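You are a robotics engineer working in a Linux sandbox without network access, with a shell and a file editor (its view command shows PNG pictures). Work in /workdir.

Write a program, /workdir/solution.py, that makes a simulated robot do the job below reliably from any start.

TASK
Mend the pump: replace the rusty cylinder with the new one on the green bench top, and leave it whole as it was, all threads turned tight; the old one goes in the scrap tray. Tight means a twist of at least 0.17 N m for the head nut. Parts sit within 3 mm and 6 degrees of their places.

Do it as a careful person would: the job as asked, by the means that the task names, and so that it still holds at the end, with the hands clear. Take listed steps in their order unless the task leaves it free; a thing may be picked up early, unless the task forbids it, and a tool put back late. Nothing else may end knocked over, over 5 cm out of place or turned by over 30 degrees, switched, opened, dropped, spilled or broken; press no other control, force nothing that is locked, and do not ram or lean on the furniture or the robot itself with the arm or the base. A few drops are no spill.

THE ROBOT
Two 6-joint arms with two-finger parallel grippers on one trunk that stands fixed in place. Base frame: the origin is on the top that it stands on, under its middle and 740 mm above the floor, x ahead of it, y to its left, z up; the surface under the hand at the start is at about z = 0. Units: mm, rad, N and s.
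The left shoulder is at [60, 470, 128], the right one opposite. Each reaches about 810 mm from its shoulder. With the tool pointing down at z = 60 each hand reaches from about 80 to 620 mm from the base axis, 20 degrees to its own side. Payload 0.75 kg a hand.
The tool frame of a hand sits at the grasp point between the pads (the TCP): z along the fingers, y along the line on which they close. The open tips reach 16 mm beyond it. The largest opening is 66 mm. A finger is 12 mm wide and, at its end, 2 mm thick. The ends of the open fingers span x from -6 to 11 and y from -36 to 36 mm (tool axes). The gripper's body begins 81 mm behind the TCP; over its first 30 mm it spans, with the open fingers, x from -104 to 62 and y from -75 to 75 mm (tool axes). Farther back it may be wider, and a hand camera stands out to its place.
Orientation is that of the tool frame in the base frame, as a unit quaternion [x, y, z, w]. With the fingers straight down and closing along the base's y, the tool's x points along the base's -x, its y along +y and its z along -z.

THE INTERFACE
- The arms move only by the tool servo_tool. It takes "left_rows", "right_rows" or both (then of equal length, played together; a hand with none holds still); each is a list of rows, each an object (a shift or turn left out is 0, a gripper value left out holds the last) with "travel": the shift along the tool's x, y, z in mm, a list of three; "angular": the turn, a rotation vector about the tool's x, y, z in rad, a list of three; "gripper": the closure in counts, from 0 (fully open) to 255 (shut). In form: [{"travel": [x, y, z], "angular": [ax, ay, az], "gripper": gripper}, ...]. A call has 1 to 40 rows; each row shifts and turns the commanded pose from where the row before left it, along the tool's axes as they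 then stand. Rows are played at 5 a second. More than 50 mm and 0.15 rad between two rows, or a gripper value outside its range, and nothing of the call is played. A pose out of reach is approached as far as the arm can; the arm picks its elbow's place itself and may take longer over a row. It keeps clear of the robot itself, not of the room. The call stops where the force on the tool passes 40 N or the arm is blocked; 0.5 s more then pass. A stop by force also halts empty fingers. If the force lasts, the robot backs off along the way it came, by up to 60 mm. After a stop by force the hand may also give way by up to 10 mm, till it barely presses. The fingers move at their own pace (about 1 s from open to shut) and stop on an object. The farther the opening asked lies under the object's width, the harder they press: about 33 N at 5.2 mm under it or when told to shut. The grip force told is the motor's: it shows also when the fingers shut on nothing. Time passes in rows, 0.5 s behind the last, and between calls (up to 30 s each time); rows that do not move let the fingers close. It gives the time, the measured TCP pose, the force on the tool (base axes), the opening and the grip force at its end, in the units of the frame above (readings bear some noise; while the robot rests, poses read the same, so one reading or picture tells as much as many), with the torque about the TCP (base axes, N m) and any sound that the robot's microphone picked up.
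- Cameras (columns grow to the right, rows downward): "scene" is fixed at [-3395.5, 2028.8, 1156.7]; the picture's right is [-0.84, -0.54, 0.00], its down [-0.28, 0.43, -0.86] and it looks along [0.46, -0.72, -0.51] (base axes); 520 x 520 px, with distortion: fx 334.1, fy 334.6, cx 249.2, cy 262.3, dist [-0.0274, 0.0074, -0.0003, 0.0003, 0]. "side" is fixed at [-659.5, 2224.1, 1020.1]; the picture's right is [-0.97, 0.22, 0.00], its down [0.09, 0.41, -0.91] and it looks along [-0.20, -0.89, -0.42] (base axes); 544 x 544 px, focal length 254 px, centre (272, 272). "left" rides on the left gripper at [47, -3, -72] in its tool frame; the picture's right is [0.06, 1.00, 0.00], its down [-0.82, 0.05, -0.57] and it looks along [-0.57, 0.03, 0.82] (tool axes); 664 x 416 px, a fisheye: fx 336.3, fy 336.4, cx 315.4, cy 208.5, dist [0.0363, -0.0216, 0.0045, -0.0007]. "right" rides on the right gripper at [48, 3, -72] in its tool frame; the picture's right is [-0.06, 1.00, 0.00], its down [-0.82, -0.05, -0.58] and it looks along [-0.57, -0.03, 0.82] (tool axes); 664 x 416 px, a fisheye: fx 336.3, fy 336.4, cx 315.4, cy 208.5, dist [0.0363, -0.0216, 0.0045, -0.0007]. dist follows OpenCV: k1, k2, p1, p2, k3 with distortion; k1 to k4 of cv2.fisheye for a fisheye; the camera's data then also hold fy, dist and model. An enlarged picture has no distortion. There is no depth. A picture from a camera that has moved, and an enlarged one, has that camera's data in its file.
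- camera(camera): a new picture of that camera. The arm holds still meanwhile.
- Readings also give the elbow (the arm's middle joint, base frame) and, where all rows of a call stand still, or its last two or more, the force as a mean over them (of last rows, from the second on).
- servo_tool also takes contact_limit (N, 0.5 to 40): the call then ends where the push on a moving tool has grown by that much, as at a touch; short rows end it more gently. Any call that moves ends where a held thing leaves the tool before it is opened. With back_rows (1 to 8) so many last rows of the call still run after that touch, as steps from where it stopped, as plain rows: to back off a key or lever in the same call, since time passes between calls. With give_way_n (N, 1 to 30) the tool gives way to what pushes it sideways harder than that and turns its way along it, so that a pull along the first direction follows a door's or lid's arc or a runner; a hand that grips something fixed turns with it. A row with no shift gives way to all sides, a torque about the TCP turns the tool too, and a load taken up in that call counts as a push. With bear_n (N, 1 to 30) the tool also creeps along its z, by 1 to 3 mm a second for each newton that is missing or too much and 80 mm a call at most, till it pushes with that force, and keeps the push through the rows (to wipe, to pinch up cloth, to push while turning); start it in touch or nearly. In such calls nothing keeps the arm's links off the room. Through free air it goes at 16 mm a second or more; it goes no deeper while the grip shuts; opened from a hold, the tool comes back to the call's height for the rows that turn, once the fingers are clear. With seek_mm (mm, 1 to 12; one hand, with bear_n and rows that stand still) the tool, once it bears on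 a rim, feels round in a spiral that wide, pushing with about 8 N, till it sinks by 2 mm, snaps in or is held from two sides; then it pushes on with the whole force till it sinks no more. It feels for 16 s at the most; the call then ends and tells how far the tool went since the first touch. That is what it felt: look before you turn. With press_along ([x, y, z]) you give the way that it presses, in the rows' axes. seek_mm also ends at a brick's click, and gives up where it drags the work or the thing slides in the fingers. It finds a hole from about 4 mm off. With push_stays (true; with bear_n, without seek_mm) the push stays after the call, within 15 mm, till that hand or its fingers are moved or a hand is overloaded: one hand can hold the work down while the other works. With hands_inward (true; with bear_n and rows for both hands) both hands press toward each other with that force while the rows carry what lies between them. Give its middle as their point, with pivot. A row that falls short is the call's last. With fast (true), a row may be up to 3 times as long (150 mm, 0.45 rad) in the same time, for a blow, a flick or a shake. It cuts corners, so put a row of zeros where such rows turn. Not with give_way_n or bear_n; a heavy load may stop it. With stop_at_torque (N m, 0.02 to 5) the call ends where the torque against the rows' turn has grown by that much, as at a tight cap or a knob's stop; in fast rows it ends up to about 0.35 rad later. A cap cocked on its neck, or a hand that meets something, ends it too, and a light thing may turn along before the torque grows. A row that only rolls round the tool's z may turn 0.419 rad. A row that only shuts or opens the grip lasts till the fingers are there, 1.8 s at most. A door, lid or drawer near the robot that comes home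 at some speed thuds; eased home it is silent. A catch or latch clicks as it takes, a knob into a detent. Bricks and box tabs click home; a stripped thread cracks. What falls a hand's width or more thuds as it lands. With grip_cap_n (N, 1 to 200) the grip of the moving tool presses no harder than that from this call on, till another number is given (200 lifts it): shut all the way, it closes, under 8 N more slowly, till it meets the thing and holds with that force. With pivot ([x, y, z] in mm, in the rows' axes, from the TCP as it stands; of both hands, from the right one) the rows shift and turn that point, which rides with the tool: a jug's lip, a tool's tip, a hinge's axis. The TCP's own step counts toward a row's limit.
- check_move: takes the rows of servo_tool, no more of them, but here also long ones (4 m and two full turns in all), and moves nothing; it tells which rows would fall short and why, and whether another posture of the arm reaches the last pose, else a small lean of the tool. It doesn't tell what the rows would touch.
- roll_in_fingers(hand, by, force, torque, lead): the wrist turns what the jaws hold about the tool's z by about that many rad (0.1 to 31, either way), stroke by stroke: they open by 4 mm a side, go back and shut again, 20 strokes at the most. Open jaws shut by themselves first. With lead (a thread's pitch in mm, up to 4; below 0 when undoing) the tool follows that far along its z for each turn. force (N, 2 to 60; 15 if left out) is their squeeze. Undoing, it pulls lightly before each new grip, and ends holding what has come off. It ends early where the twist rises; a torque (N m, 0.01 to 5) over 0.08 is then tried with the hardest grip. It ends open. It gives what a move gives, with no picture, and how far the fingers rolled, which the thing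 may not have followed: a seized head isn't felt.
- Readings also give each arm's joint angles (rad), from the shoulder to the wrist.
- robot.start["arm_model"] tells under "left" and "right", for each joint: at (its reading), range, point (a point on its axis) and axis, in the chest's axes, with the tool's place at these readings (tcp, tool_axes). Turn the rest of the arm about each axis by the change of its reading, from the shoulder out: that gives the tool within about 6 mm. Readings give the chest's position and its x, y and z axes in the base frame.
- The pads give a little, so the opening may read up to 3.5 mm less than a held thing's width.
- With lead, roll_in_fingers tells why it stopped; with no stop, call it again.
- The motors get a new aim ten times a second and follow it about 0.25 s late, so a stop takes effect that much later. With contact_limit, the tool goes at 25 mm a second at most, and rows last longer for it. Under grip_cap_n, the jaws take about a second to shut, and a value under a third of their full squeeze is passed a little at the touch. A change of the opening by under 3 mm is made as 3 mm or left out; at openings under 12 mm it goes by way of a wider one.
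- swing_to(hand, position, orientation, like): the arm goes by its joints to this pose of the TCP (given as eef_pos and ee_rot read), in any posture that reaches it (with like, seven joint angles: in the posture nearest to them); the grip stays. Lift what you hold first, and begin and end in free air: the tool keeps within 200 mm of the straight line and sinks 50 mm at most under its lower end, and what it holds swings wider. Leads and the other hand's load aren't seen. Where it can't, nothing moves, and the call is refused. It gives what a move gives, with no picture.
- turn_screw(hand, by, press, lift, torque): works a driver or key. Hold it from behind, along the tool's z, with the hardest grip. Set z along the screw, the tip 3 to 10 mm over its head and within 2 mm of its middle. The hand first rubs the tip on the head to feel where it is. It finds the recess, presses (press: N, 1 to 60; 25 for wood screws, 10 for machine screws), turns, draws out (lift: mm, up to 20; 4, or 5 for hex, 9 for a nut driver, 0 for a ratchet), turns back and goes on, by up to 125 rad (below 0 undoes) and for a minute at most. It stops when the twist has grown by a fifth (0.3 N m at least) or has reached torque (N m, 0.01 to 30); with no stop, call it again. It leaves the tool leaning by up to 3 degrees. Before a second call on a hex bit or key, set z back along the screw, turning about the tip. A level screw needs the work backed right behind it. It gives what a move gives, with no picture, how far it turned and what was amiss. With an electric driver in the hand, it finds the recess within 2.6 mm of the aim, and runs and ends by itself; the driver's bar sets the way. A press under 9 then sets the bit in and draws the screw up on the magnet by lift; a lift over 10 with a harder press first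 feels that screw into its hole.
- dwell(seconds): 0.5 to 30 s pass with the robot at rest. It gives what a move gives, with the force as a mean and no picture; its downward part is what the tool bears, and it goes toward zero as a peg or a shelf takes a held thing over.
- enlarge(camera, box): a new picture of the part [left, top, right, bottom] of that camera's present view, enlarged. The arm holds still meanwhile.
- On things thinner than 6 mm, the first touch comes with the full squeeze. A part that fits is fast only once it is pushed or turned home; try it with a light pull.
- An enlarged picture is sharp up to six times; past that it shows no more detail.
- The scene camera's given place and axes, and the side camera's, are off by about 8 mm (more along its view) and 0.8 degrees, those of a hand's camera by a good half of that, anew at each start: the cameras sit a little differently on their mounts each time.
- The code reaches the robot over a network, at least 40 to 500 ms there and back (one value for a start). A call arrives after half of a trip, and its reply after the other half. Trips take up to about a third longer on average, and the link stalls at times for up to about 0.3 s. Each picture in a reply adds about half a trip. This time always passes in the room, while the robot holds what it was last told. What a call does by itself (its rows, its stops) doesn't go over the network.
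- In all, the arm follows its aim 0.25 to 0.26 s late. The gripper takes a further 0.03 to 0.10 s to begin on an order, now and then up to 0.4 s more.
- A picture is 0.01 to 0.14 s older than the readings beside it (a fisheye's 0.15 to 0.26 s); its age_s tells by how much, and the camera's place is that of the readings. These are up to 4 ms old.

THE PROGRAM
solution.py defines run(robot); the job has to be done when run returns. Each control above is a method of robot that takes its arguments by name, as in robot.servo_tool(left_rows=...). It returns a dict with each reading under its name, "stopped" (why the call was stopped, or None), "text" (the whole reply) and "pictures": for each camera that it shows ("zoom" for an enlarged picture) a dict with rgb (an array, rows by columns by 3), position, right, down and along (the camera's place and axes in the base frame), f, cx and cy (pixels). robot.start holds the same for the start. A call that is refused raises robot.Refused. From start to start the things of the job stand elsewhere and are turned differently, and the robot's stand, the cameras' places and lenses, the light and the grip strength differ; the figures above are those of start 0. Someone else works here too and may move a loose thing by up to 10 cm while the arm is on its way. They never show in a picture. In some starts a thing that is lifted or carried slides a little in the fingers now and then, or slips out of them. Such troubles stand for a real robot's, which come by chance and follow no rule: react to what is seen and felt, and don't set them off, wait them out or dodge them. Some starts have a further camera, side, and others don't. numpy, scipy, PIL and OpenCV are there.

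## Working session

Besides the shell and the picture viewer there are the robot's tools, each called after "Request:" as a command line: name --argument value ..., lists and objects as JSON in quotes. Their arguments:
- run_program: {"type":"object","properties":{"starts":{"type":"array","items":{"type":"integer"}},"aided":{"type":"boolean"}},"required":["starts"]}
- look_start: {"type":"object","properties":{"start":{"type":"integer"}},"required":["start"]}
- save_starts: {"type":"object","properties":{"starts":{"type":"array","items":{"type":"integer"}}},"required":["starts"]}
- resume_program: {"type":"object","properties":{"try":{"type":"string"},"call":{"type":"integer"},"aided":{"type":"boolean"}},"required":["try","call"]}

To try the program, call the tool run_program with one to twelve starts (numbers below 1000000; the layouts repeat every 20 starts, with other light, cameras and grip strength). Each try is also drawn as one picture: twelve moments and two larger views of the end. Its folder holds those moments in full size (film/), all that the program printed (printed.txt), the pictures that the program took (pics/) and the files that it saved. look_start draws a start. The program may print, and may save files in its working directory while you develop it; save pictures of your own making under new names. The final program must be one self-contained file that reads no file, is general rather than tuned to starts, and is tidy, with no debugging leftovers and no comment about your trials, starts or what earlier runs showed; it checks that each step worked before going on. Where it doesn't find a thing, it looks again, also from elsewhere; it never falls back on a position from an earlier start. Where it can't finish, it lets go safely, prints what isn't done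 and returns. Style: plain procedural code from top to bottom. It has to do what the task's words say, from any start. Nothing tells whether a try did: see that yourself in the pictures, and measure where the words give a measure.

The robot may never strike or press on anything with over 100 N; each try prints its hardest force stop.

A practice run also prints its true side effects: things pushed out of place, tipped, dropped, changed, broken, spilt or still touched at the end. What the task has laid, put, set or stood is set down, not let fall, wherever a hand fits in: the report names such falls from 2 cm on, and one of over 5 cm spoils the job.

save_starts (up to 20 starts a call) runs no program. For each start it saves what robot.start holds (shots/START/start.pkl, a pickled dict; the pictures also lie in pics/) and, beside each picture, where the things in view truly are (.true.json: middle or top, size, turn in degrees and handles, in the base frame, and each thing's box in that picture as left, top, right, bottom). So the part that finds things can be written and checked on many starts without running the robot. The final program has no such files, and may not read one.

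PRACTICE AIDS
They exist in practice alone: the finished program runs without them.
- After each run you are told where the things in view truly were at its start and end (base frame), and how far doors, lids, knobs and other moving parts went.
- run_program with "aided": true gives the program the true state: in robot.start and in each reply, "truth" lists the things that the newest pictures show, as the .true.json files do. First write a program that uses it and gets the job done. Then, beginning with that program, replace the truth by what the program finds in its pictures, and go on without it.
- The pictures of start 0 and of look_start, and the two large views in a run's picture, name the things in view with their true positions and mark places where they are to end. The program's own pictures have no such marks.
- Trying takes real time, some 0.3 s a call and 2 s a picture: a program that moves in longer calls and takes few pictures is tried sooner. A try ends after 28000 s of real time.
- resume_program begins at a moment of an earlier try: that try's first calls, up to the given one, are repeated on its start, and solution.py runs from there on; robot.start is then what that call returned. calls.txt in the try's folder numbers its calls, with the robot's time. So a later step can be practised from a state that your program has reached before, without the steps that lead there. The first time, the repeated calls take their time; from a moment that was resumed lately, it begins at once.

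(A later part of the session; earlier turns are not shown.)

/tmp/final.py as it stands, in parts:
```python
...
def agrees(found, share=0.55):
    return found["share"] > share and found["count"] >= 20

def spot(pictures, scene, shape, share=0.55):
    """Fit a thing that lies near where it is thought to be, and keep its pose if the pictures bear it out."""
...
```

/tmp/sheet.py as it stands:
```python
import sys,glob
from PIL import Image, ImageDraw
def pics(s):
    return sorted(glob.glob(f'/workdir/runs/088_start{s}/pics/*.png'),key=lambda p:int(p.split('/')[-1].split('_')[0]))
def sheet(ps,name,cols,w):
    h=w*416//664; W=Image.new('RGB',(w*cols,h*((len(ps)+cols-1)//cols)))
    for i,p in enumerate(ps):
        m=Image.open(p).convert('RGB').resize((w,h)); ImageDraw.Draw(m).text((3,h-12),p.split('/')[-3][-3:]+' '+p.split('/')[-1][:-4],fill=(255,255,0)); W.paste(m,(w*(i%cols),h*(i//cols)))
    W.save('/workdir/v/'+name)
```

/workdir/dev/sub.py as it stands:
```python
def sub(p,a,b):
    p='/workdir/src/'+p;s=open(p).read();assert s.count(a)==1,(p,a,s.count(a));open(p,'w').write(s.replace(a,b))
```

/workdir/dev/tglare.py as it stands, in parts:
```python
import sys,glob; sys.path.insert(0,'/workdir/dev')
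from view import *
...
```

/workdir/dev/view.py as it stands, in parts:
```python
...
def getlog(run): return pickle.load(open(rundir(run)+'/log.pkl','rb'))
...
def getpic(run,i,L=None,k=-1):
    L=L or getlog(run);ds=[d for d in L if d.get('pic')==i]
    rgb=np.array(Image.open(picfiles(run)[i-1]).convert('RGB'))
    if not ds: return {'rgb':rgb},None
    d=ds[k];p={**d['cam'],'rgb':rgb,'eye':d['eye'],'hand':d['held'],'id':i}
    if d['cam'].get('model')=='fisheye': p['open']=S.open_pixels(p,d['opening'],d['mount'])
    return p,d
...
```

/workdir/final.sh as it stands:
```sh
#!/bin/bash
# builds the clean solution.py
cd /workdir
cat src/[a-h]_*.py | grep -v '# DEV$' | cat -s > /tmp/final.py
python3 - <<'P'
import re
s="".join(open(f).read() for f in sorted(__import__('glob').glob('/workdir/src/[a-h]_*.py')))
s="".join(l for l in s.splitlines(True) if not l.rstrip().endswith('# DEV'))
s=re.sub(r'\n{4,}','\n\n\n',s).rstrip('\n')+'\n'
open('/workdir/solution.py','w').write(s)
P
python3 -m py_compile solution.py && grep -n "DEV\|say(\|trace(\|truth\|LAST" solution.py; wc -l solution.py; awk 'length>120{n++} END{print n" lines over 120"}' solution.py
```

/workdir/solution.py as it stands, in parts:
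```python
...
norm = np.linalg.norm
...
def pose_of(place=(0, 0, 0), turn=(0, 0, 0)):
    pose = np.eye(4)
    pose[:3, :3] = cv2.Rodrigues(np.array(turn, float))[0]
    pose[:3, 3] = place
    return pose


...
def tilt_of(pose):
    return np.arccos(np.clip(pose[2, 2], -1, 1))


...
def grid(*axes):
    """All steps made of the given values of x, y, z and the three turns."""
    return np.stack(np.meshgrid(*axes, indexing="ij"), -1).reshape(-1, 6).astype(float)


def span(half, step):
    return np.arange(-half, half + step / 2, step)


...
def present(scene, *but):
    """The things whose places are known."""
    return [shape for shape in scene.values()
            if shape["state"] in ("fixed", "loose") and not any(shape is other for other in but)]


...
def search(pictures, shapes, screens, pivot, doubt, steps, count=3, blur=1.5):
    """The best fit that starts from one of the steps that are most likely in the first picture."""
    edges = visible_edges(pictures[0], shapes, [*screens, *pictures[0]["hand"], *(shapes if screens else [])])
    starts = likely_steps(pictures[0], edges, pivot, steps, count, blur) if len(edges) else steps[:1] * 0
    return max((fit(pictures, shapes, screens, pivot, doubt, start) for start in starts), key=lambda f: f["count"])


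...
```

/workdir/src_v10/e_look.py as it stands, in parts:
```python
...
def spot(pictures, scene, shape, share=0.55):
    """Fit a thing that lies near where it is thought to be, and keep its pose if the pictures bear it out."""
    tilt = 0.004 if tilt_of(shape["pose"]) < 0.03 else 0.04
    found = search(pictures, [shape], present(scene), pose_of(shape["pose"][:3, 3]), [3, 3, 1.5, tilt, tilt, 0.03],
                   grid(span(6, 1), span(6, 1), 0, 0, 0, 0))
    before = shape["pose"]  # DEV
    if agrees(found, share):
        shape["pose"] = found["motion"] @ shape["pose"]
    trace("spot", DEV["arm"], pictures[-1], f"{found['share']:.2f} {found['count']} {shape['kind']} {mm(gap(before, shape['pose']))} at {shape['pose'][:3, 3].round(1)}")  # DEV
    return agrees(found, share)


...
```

View /workdir/v/a.png

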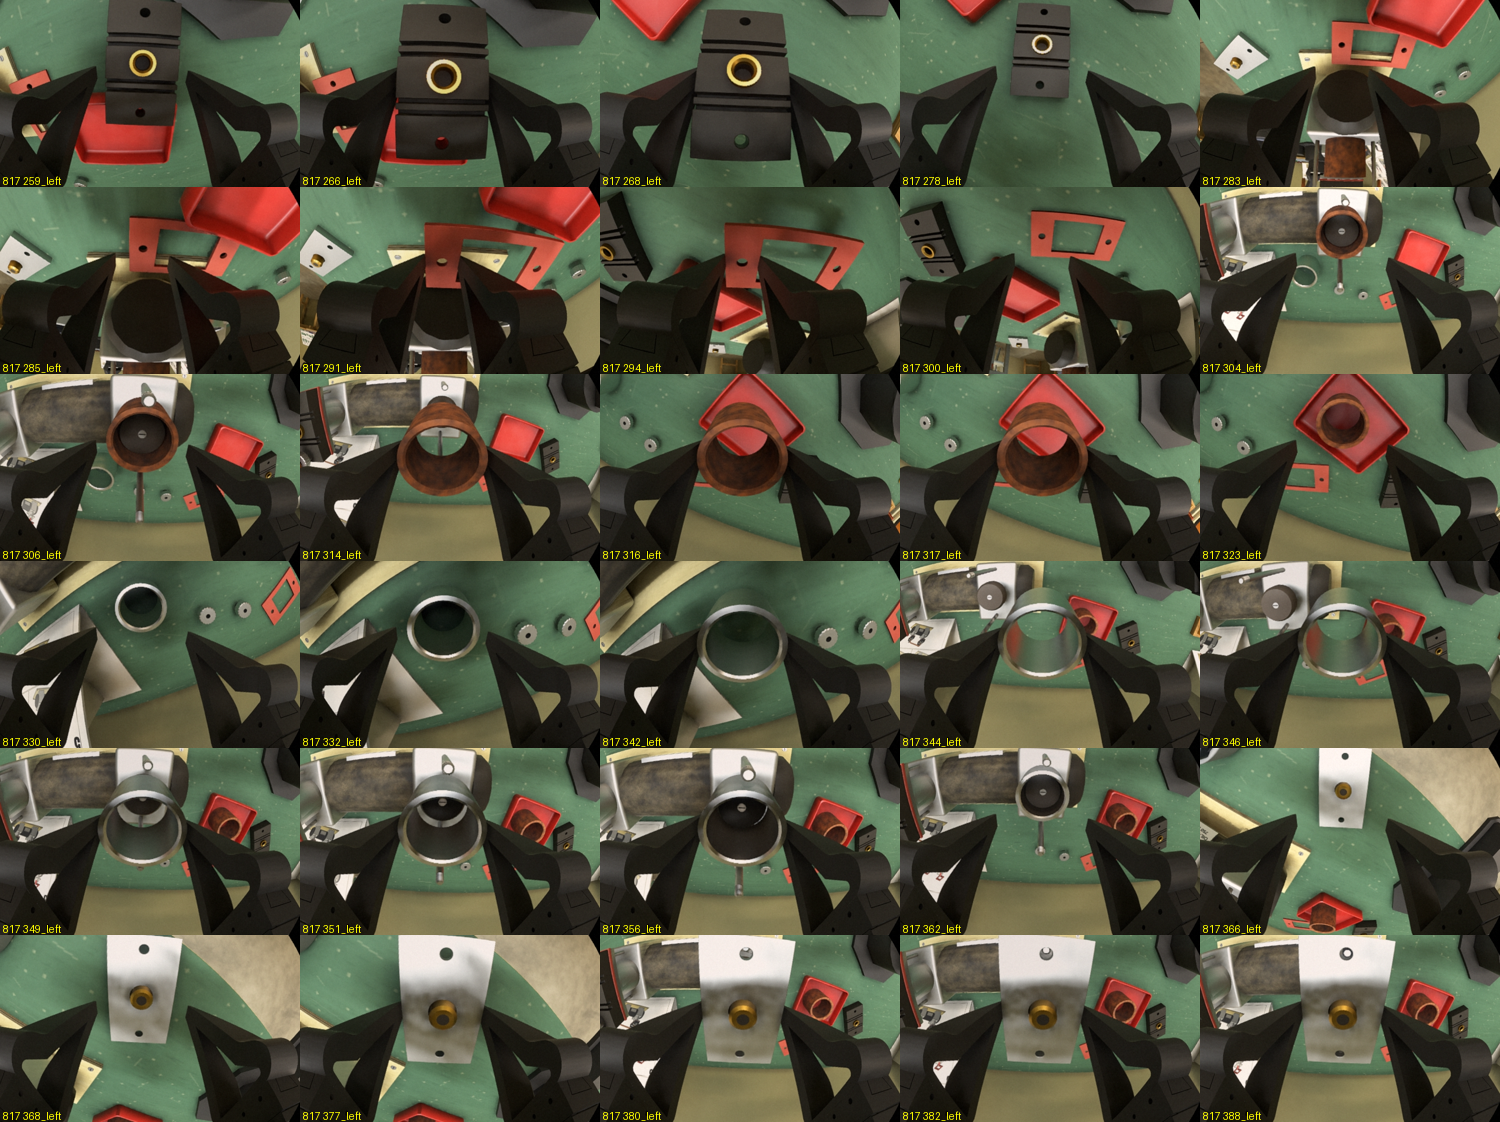

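View /workdir/v/b.png

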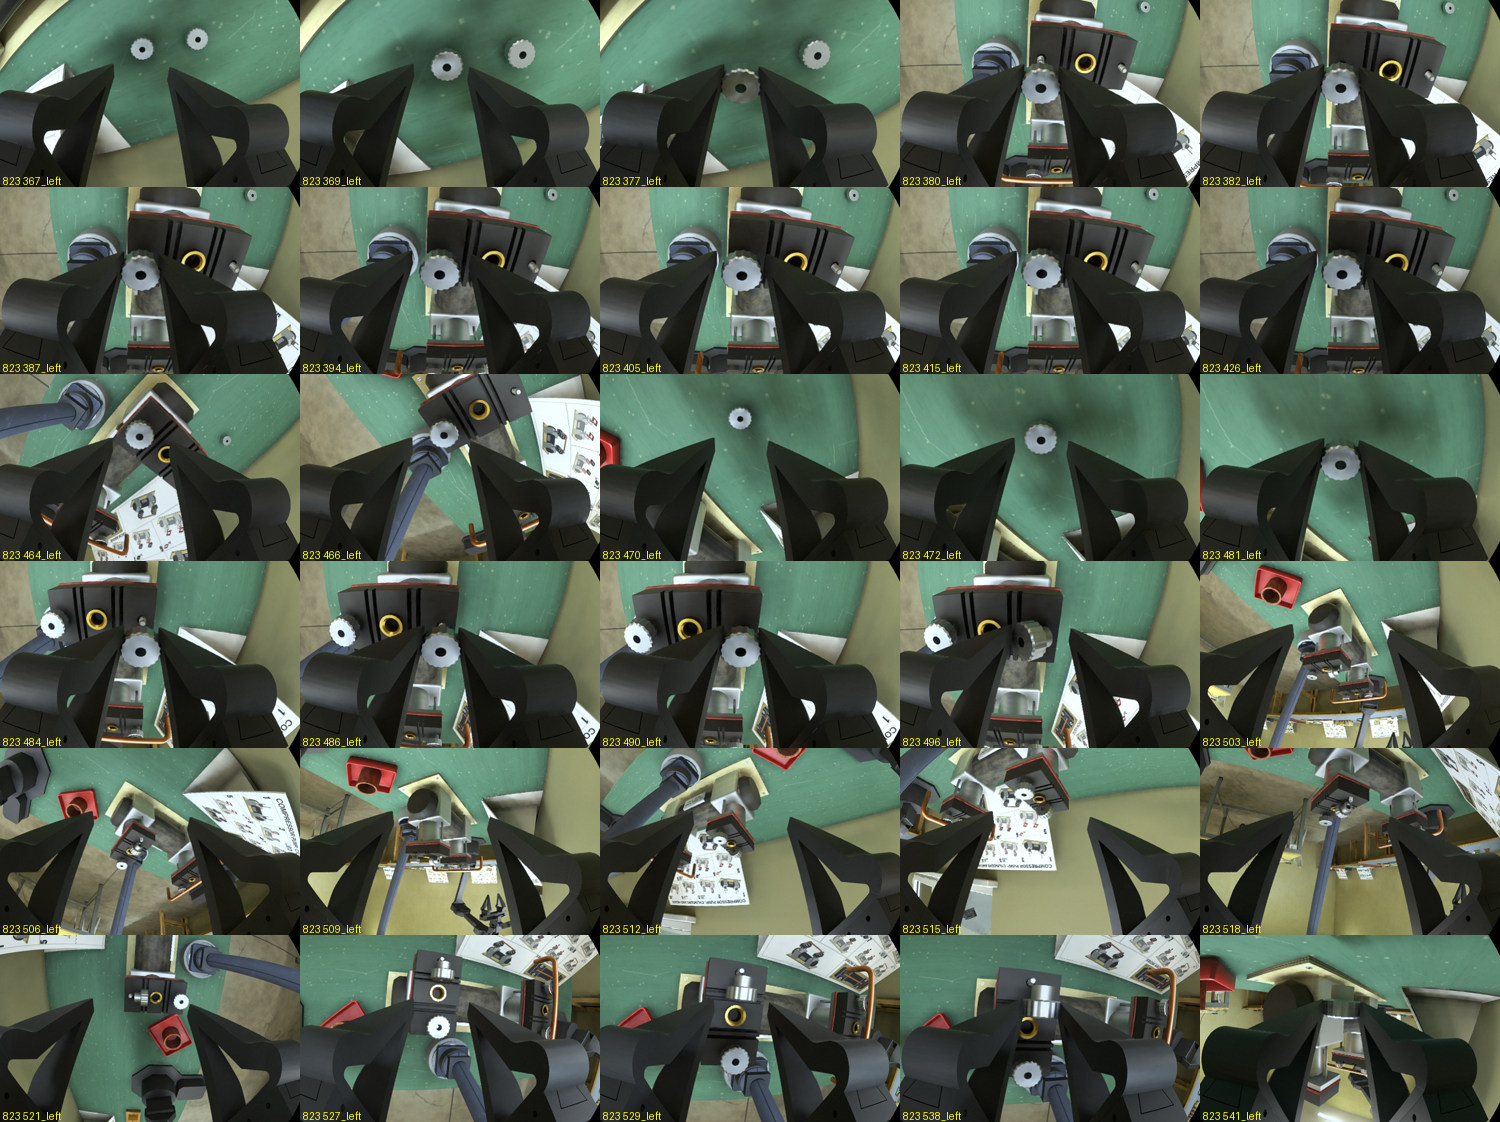

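```bash
cd /workdir; grep -hE "spot (left|right) [0-9.]+ [0-9]+ tray" runs/0[678]*/dev.txt | awk '{print $5}' | sort -n | uniq -c | tr '\n' ';'; echo; grep -lE "tray is not where" runs/*/dev.txt runs/*/printed.txt | head; grep -E "spot (left|right) 0\.[0-7][0-9] [0-9]+ tray" runs/0[678]*/dev.txt | cut -c1-150; python3 - <<'E'
import sys; sys.path.insert(0,'/tmp')
from sheet import *
p=pics(817)
for i,x in enumerate(p): 
    if x.split('/')[-1][:3] in ('316','317','323'): print(i,x)
sheet([x for x in p if x.split('/')[-1][:3] in ('316','323')],'a.png',2,664)
E
```

```text
      1 0.74;      1 0.77;      1 0.82;      1 0.84;      2 0.85;      1 0.86;      2 0.88;      2 0.89;      3 0.90;      4 0.91;      5 0.92;     11 0.93;      9 0.94;      9 0.95;      9 0.96;     10 0.97;      7 0.98;     11 0.99;     11 1.00;
runs/022_start61/dev.txt
runs/022_start74/dev.txt
runs/024_start41/dev.txt
runs/033_start87/dev.txt
runs/022_start61/printed.txt
runs/022_start74/printed.txt
runs/024_start41/printed.txt
runs/033_start87/printed.txt
runs/073_start416/dev.txt:[671 p172]    spot left 0.77 47 tray [-1.3 -4.5 -0.4] [-0.   0.   0.3] at [ -3.5 278.6   0.9]
runs/087_start652/dev.txt:[193 p47]    spot left 0.74 51 tray [-0.9  0.8  0.5] [ 0. -0. -0.] at [131.5 230.7   0.5]
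72 /workdir/runs/088_start817/pics/316_left.png
73 /workdir/runs/088_start817/pics/317_left.png
74 /workdir/runs/088_start817/pics/323_left.png
```

View /workdir/v/a.png

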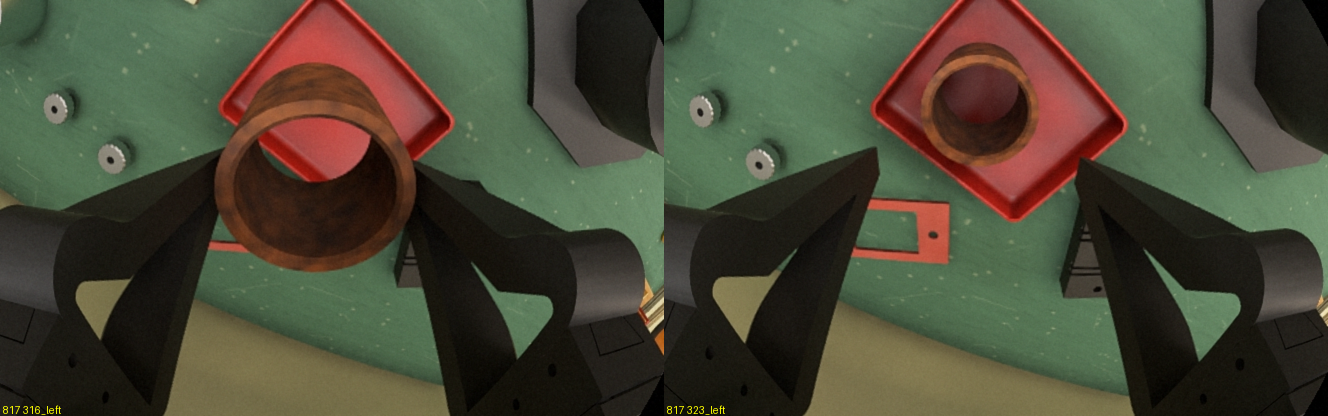

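```bash
cd /workdir; cat > /tmp/e.py <<'E'
import sys; sys.path.insert(0,'/workdir/dev')
from sub import sub
sub('e_look.py','''    tilt = 0.004 if tilt_of(shape["pose"]) < 0.03 else 0.04
    found = search(pictures, [shape], present(scene), pose_of(shape["pose"][:3, 3]), [3, 3, 1.5, tilt, tilt, 0.03],
                   grid(span(6, 1), span(6, 1), 0, 0, 0, 0))
''','''    tilt = 0.004 if tilt_of(shape["pose"]) < 0.03 else 0.04
    shifts = span(45 if shape["kind"] == "tray" else 6, 1)
    found = search(pictures, [shape], present(scene), pose_of(shape["pose"][:3, 3]), [3, 3, 1.5, tilt, tilt, 0.03],
                   grid(shifts, shifts, 0, 0, 0, 0))
''')
E
./build.sh dev/full.py; cp solution.py /tmp/old_dev.py; python3 /tmp/e.py; ./build.sh dev/full.py; cp solution.py /tmp/new_dev.py; cp solution_clean_v4.py solution.py; sed -n 1,40p dev/view.py
```

```text
"""usage: view.py run out cols scale spec...   spec = picid[:x0,y0,x1,y1][:raw]  (pictures shown rotated by 180)"""
import sys,glob,os,pickle; sys.path.insert(0,'/workdir')
import numpy as np,cv2
from PIL import Image
import solution as S
np.set_printoptions(suppress=True,precision=2,linewidth=200)
def rundir(run):
    return run if os.path.isdir(run) else sorted(glob.glob(f'/workdir/runs/{run}*'))[0]
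def getlog(run): return pickle.load(open(rundir(run)+'/log.pkl','rb'))
def picfiles(run):
    fs=sorted(glob.glob(rundir(run)+'/pics/*.png'),key=lambda f:int(os.path.basename(f).split('_')[0]))
    n=[d for d in getlog(run) if d['kind']=='end']
    return fs[-n[0]['pics']:] if n else [f for f in fs if not os.path.basename(f).startswith('000')]
def getpic(run,i,L=None,k=-1):
    L=L or getlog(run);ds=[d for d in L if d.get('pic')==i]
    rgb=np.array(Image.open(picfiles(run)[i-1]).convert('RGB'))
    if not ds: return {'rgb':rgb},None
    d=ds[k];p={**d['cam'],'rgb':rgb,'eye':d['eye'],'hand':d['held'],'id':i}
    if d['cam'].get('model')=='fisheye': p['open']=S.open_pixels(p,d['opening'],d['mount'])
    return p,d
def draw(p,d,scale=2,box=None,raw=False,pts=(),label=''):
    im=p['rgb'];H,W=im.shape[:2];x0,y0,x1,y1=box or (0,0,W,H)
    im=cv2.resize(im[y0:y1,x0:x1],None,fx=scale,fy=scale,interpolation=cv2.INTER_CUBIC)
    sets=list(pts)
    if d and not raw:
        scr=[*d['scene'].values(),*d['held']]
        for shapes,col in((list(d['scene'].values()),(0,255,0)),(d['held'],(0,200,255)),(d['extra'],(255,0,255))):
            if shapes: sets.append((S.visible_edges(p,shapes,scr if col!=(255,0,255) else scr+d['extra'])[:,:3],col))
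        sets.append((S.visible_edges(p,d['held'][:1],[])[:,:3],(0,200,255)))
    for P,col in sets:
        if len(P)==0: continue
        for u,v in S.project(p,S.carry(S.inv(p['eye']),np.atleast_2d(P))):
            if abs(u)<3000 and abs(v)<3000: cv2.circle(im,(int(((u-x0+.5)*scale-.5)*16),int(((v-y0+.5)*scale-.5)*16)),14,col,-1,cv2.LINE_AA,4)
    im=np.ascontiguousarray(im[::-1,::-1])
    cv2.putText(im,label,(4,14),0,.45,(255,255,0))
    return im
def tile(ims,cols,out):
    h=max(i.shape[0] for i in ims);w=max(i.shape[1] for i in ims)
    W=np.zeros((h*((len(ims)+cols-1)//cols),w*cols,3),np.uint8)
    for k,i in enumerate(ims): W[k//cols*h:k//cols*h+i.shape[0],k%cols*w:k%cols*w+i.shape[1]]=i
```

```bash
mkdir -p /tmp/tt && cd /tmp/tt && cp /tmp/new_dev.py solution.py && sed "s#sys.path.insert(0,'/workdir')#pass#" /workdir/dev/view.py > view.py && cat > t.py <<'E'
from view import *
import re,time
from multiprocessing import Pool
S.trace=lambda *a: None
S.DEV['arm']=None
old={}; exec(open('/tmp/old_dev.py').read(),old); old['trace']=lambda *a:None; old['DEV']['arm']=None
def one(run):
    L=getlog(run); out=[]
    for k,d in enumerate(L):
        if d['kind']=='spot' and ' tray ' in d['text']:
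            p,_=getpic(run,d['pic'],L); p['eye']=d['eye']; p['hand']=d['held']; sc=d['scene']; tray=sc['tray']; true=tray['pose'].copy()
            for sh in ((0,0),(18,0),(-32,0),(40,2),(0,25),(3,-38),(25,25),(70,0),(-90,0),(0,70)):
                r=[]
                for f in (old['spot'],S.spot):
                    tray['pose']=true@S.pose_of((*sh,0)); t=time.time()
                    ok=f([p],sc,tray); r+=[ok,S.norm((tray['pose']-true)[:2,3])]
                out.append((sh,*r,time.time()-t))
    return out
runs=sorted(glob.glob('/workdir/runs/08[1247]_start*'))
with Pool(4) as P: R=sum(P.map(one,runs),[])
for sh in dict.fromkeys(r[0] for r in R):
    a=np.array([r[1:] for r in R if r[0]==sh],float)
    f=lambda ok,e: f"right {int(((ok>0)&(e<3)).sum())} wrong {int(((ok>0)&(e>=3)).sum())} rejected {int((ok==0).sum())}"
    print(sh,'| old',f(a[:,0],a[:,1]),'| new',f(a[:,2],a[:,3]),round(a[:,4].max(),2))
E
timeout 500 python3 t.py
```

```text
(0, 0) | old right 47 wrong 0 rejected 0 | new right 47 wrong 0 rejected 0 0.59
(18, 0) | old right 0 wrong 32 rejected 15 | new right 47 wrong 0 rejected 0 0.51
(-32, 0) | old right 0 wrong 0 rejected 47 | new right 45 wrong 2 rejected 0 0.43
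(40, 2) | old right 0 wrong 3 rejected 44 | new right 44 wrong 2 rejected 1 0.46
(0, 25) | old right 0 wrong 9 rejected 38 | new right 46 wrong 1 rejected 0 0.38
(3, -38) | old right 0 wrong 13 rejected 34 | new right 35 wrong 10 rejected 2 0.31
(25, 25) | old right 0 wrong 0 rejected 47 | new right 42 wrong 5 rejected 0 0.44
(70, 0) | old right 0 wrong 0 rejected 47 | new right 0 wrong 6 rejected 41 0.56
(-90, 0) | old right 0 wrong 0 rejected 47 | new right 0 wrong 2 rejected 45 0.35
(0, 70) | old right 0 wrong 1 rejected 46 | new right 0 wrong 19 rejected 28 0.28
```

```bash
cd /tmp/tt && cat > t2.py <<'E'
from view import *
from multiprocessing import Pool
T=[]
S.trace=lambda k,a,p,t,*x: T.append(t)
S.DEV['arm']=None
def one(run):
    L=getlog(run); out=[]
    for k,d in enumerate(L):
        if d['kind']=='spot' and ' tray ' in d['text']:
            p,_=getpic(run,d['pic'],L); p['eye']=d['eye']; p['hand']=d['held']; sc=d['scene']; tray=sc['tray']; true=tray['pose'].copy()
            for sh in ((0,0),(18,0),(-32,0),(40,2),(0,25),(3,-38),(25,25),(70,0),(-90,0),(0,70),(0,-70),(60,60)):
                tray['pose']=true@S.pose_of((*sh,0))
                ok=S.spot([p],sc,tray); out.append((*sh,ok,S.norm((tray['pose']-true)[:2,3]),*map(float,T[-1].split()[:2])))
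    return out
runs=sorted(glob.glob('/workdir/runs/08[1247]_start*'))
with Pool(4) as P: a=np.array(sum(P.map(one,runs),[]),float)
ok=a[:,2]>0; right=ok&(a[:,3]<3); near=ok&(a[:,3]>=3)&(a[:,3]<9); far=ok&(a[:,3]>=9)
for n,m in (('right',right),('near',near),('far',far)): print(n,m.sum(),np.percentile(a[m,4],[0,2,10,50,90,98,100]),np.percentile(a[m,5],[0,50,100]))
print(a[far][np.argsort(-a[far,4])][:14])
E
timeout 500 python3 t2.py
```

```text
right 306 [0.71 0.79 0.86 0.96 1.   1.   1.  ] [ 48.  84. 134.]
near 3 [0.61 0.61 0.62 0.65 0.68 0.69 0.69] [42. 44. 84.]
far 75 [0.55 0.55 0.56 0.64 0.85 0.88 0.93] [23. 45. 85.]
[[  3.   -38.     1.    12.85   0.93  85.  ]
 [  3.   -38.     1.    13.08   0.89  80.  ]
 [ 40.     2.     1.    12.65   0.86  72.  ]
 [-32.     0.     1.    12.53   0.86  68.  ]
 [  0.   -70.     1.    26.54   0.85  53.  ]
 [ 25.    25.     1.    12.72   0.85  73.  ]
 [ 40.     2.     1.    12.53   0.85  68.  ]
 [-32.     0.     1.    12.71   0.85  73.  ]
 [ 25.    25.     1.    12.52   0.85  68.  ]
 [  0.    70.     1.    29.05   0.84  57.  ]
 [ 25.    25.     1.    12.38   0.82  66.  ]
 [  3.   -38.     1.    13.31   0.81  80.  ]
 [  3.   -38.     1.    12.56   0.8   67.  ]
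 [  0.   -70.     1.    33.87   0.8   51.  ]]
```

```bash
cd /tmp/tt && cat > t3.py <<'E'
from view import *
import time
from multiprocessing import Pool
def one(run):
    L=getlog(run); out=[]
    for k,d in enumerate(L):
        if d['kind']=='spot' and ' tray ' in d['text']:
            p,_=getpic(run,d['pic'],L); p['eye']=d['eye']; p['hand']=d['held']; sc=d['scene']; tray=sc['tray']; true=tray['pose'].copy()
            for sh in ((0,0),(18,0),(-32,0),(40,2),(0,25),(3,-38),(25,25),(70,0),(-90,0),(0,70),(0,-70),(60,60)):
              r=[]
              for half,step,count,twice in ((45,1,3,1),(100,2,3,0),(100,2,3,1)):
                tray['pose']=true@S.pose_of((*sh,0)); t=time.time()
                for _ in range(1+twice):
                    f=S.search([p],[tray],S.present(sc),S.pose_of(tray['pose'][:3,3]),[3,3,1.5,.004,.004,.03],S.grid(S.span(half,step),S.span(half,step),0,0,0,0),count)
                    if S.agrees(f,0.55): tray['pose']=f['motion']@tray['pose']
                r+=[f['share']*(f['count']>=20),S.norm((tray['pose']-true)[:2,3])]
              out.append((*sh,*r))
    return out
runs=sorted(glob.glob('/workdir/runs/08[1247]_start*'))
with Pool(4) as P: a=np.array(sum(P.map(one,runs),[]),float)
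for v in range(3):
  for th in (0.55,0.7):
    ok=a[:,2+2*v]>th; e=a[:,3+2*v]; z=(a[:,:2]==0).all(1)
    print(v,th,'right',(ok&(e<3)).sum(),'<15',(ok&(e>=3)&(e<15)).sum(),'bad',(ok&(e>=15)).sum(),'rej',(~ok).sum(),'| unmoved right',(z&ok&(e<3)).sum(),z.sum())
E
timeout 550 python3 t3.py
```

```text
0 0.55 right 334 <15 17 bad 26 rej 187 | unmoved right 47 47
0 0.7 right 333 <15 17 bad 3 rej 211 | unmoved right 46 47
1 0.55 right 471 <15 47 bad 15 rej 31 | unmoved right 46 47
1 0.7 right 468 <15 23 bad 6 rej 67 | unmoved right 46 47
2 0.55 right 506 <15 18 bad 6 rej 34 | unmoved right 46 47
2 0.7 right 505 <15 18 bad 0 rej 41 | unmoved right 45 47
```

```bash
cd /workdir; for r in 022_start61 022_start74 024_start41 033_start87; do echo $r; grep -B3 -A4 "tray is not where" runs/$r/dev.txt | cut -c1-150 | head -9; done; grep -hE "spot (left|right) [0-9.]+ [0-9]+ tray" runs/0[4-8]*/dev.txt | wc -l
```

```text
022_start61
[190 p44]    grip left 0.85 92 cylinder [0.4 0.2 0. ] [-0.2  0.1  0. ] at [ -0.2  96.1 206.4] 0.5
[190 p44]    truth cylinder [  54 -249   25] 48/0; rusty cylinder [ -1  96 231] -90/0
[192 p45]    spot left 0.59 17 tray [0. 0. 0.] [0. 0. 0.] at [ 82.5 285.    0. ]
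[192 p45] SETBACK scrap_cylinder the tray is not where it was
[192 p45] CHECKPOINT setback
[209 p50] FELL 
[209 p50] GROUPS {'far': [46, 47, 48, 49, 50]}
022_start74
[191 p44]    grip left 0.82 89 cylinder [0.  0.  0.3] [-0.1  0.2 -0. ] at [ -0.9  96.9 203.1] 0.9
[191 p44]    truth cylinder [ -55 -285   25] 145/0; rusty cylinder [ -1  97 228] -90/1
[193 p45]    spot left 0.47 18 tray [0. 0. 0.] [0. 0. 0.] at [154.9 172.    0. ]
[193 p45] SETBACK scrap_cylinder the tray is not where it was
[193 p45] CHECKPOINT setback
[210 p50] FELL 
[210 p50] GROUPS {'far': [46, 47, 48, 49, 50]}
024_start41
[379 p84]    grip left 0.89 96 cylinder [-1.   0.1 -0.3] [-0. -0.  0.] at [142.2 143.7  27.9] 0.6
[379 p84]    truth cylinder [  54 -249   25] 48/0; rusty cylinder [142 144  52] -84/0
[381 p85]    spot left 0.00 0 tray [0. 0. 0.] [0. 0. 0.] at [ 87.7 287.3   0. ]
[381 p85] SETBACK scrap_cylinder the tray is not where it was
[381 p85] CHECKPOINT call381
[394 p89]   guess tray 4 0.64 0.20 [ 77. 281.  36.] 178
[400 p91]    locate left 0.66 225 [-0.1 -0.5  0.8] [ 0.3  0.2 -0.1]
[403 p92] closely tray 3 0.62 0.15 [101. 301.  40.] 152
033_start87
[245 p59]    grip left 0.91 98 cylinder [ 0.1  0.2 -0.3] [-0.3  0.1  0. ] at [183.6 383.8  30.5] 0.5
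[245 p59]    truth cylinder [  -5 -314   25] -121/0; rusty cylinder [183 384  54] 80/0
[247 p60]    spot left 0.49 52 tray [0. 0. 0.] [0. 0. 0.] at [ 53.  305.6   0. ]
[247 p60] SETBACK scrap_cylinder the tray is not where it was
[247 p60] CHECKPOINT call247
[260 p64]   guess tray 4 0.42 0.31 [ 57. 327.  14.] 3
[260 p64]   guess tray 4 0.30 0.22 [ 68. 317.  12.] 2
[260 p64]   guess tray 4 0.19 0.14 [ 26. 321.  30.] 8
132
```

```bash
cd /workdir; ./final.sh; diff solution.py solution_clean_v4.py; cp solution.py solution_clean_v5.py
```

```text
2169 solution.py
 lines over 120
851d850
<     shifts = span(45 if shape["kind"] == "tray" else 6, 1)
853c852
<                    grid(shifts, shifts, 0, 0, 0, 0))
---
>                    grid(span(6, 1), span(6, 1), 0, 0, 0, 0))
```

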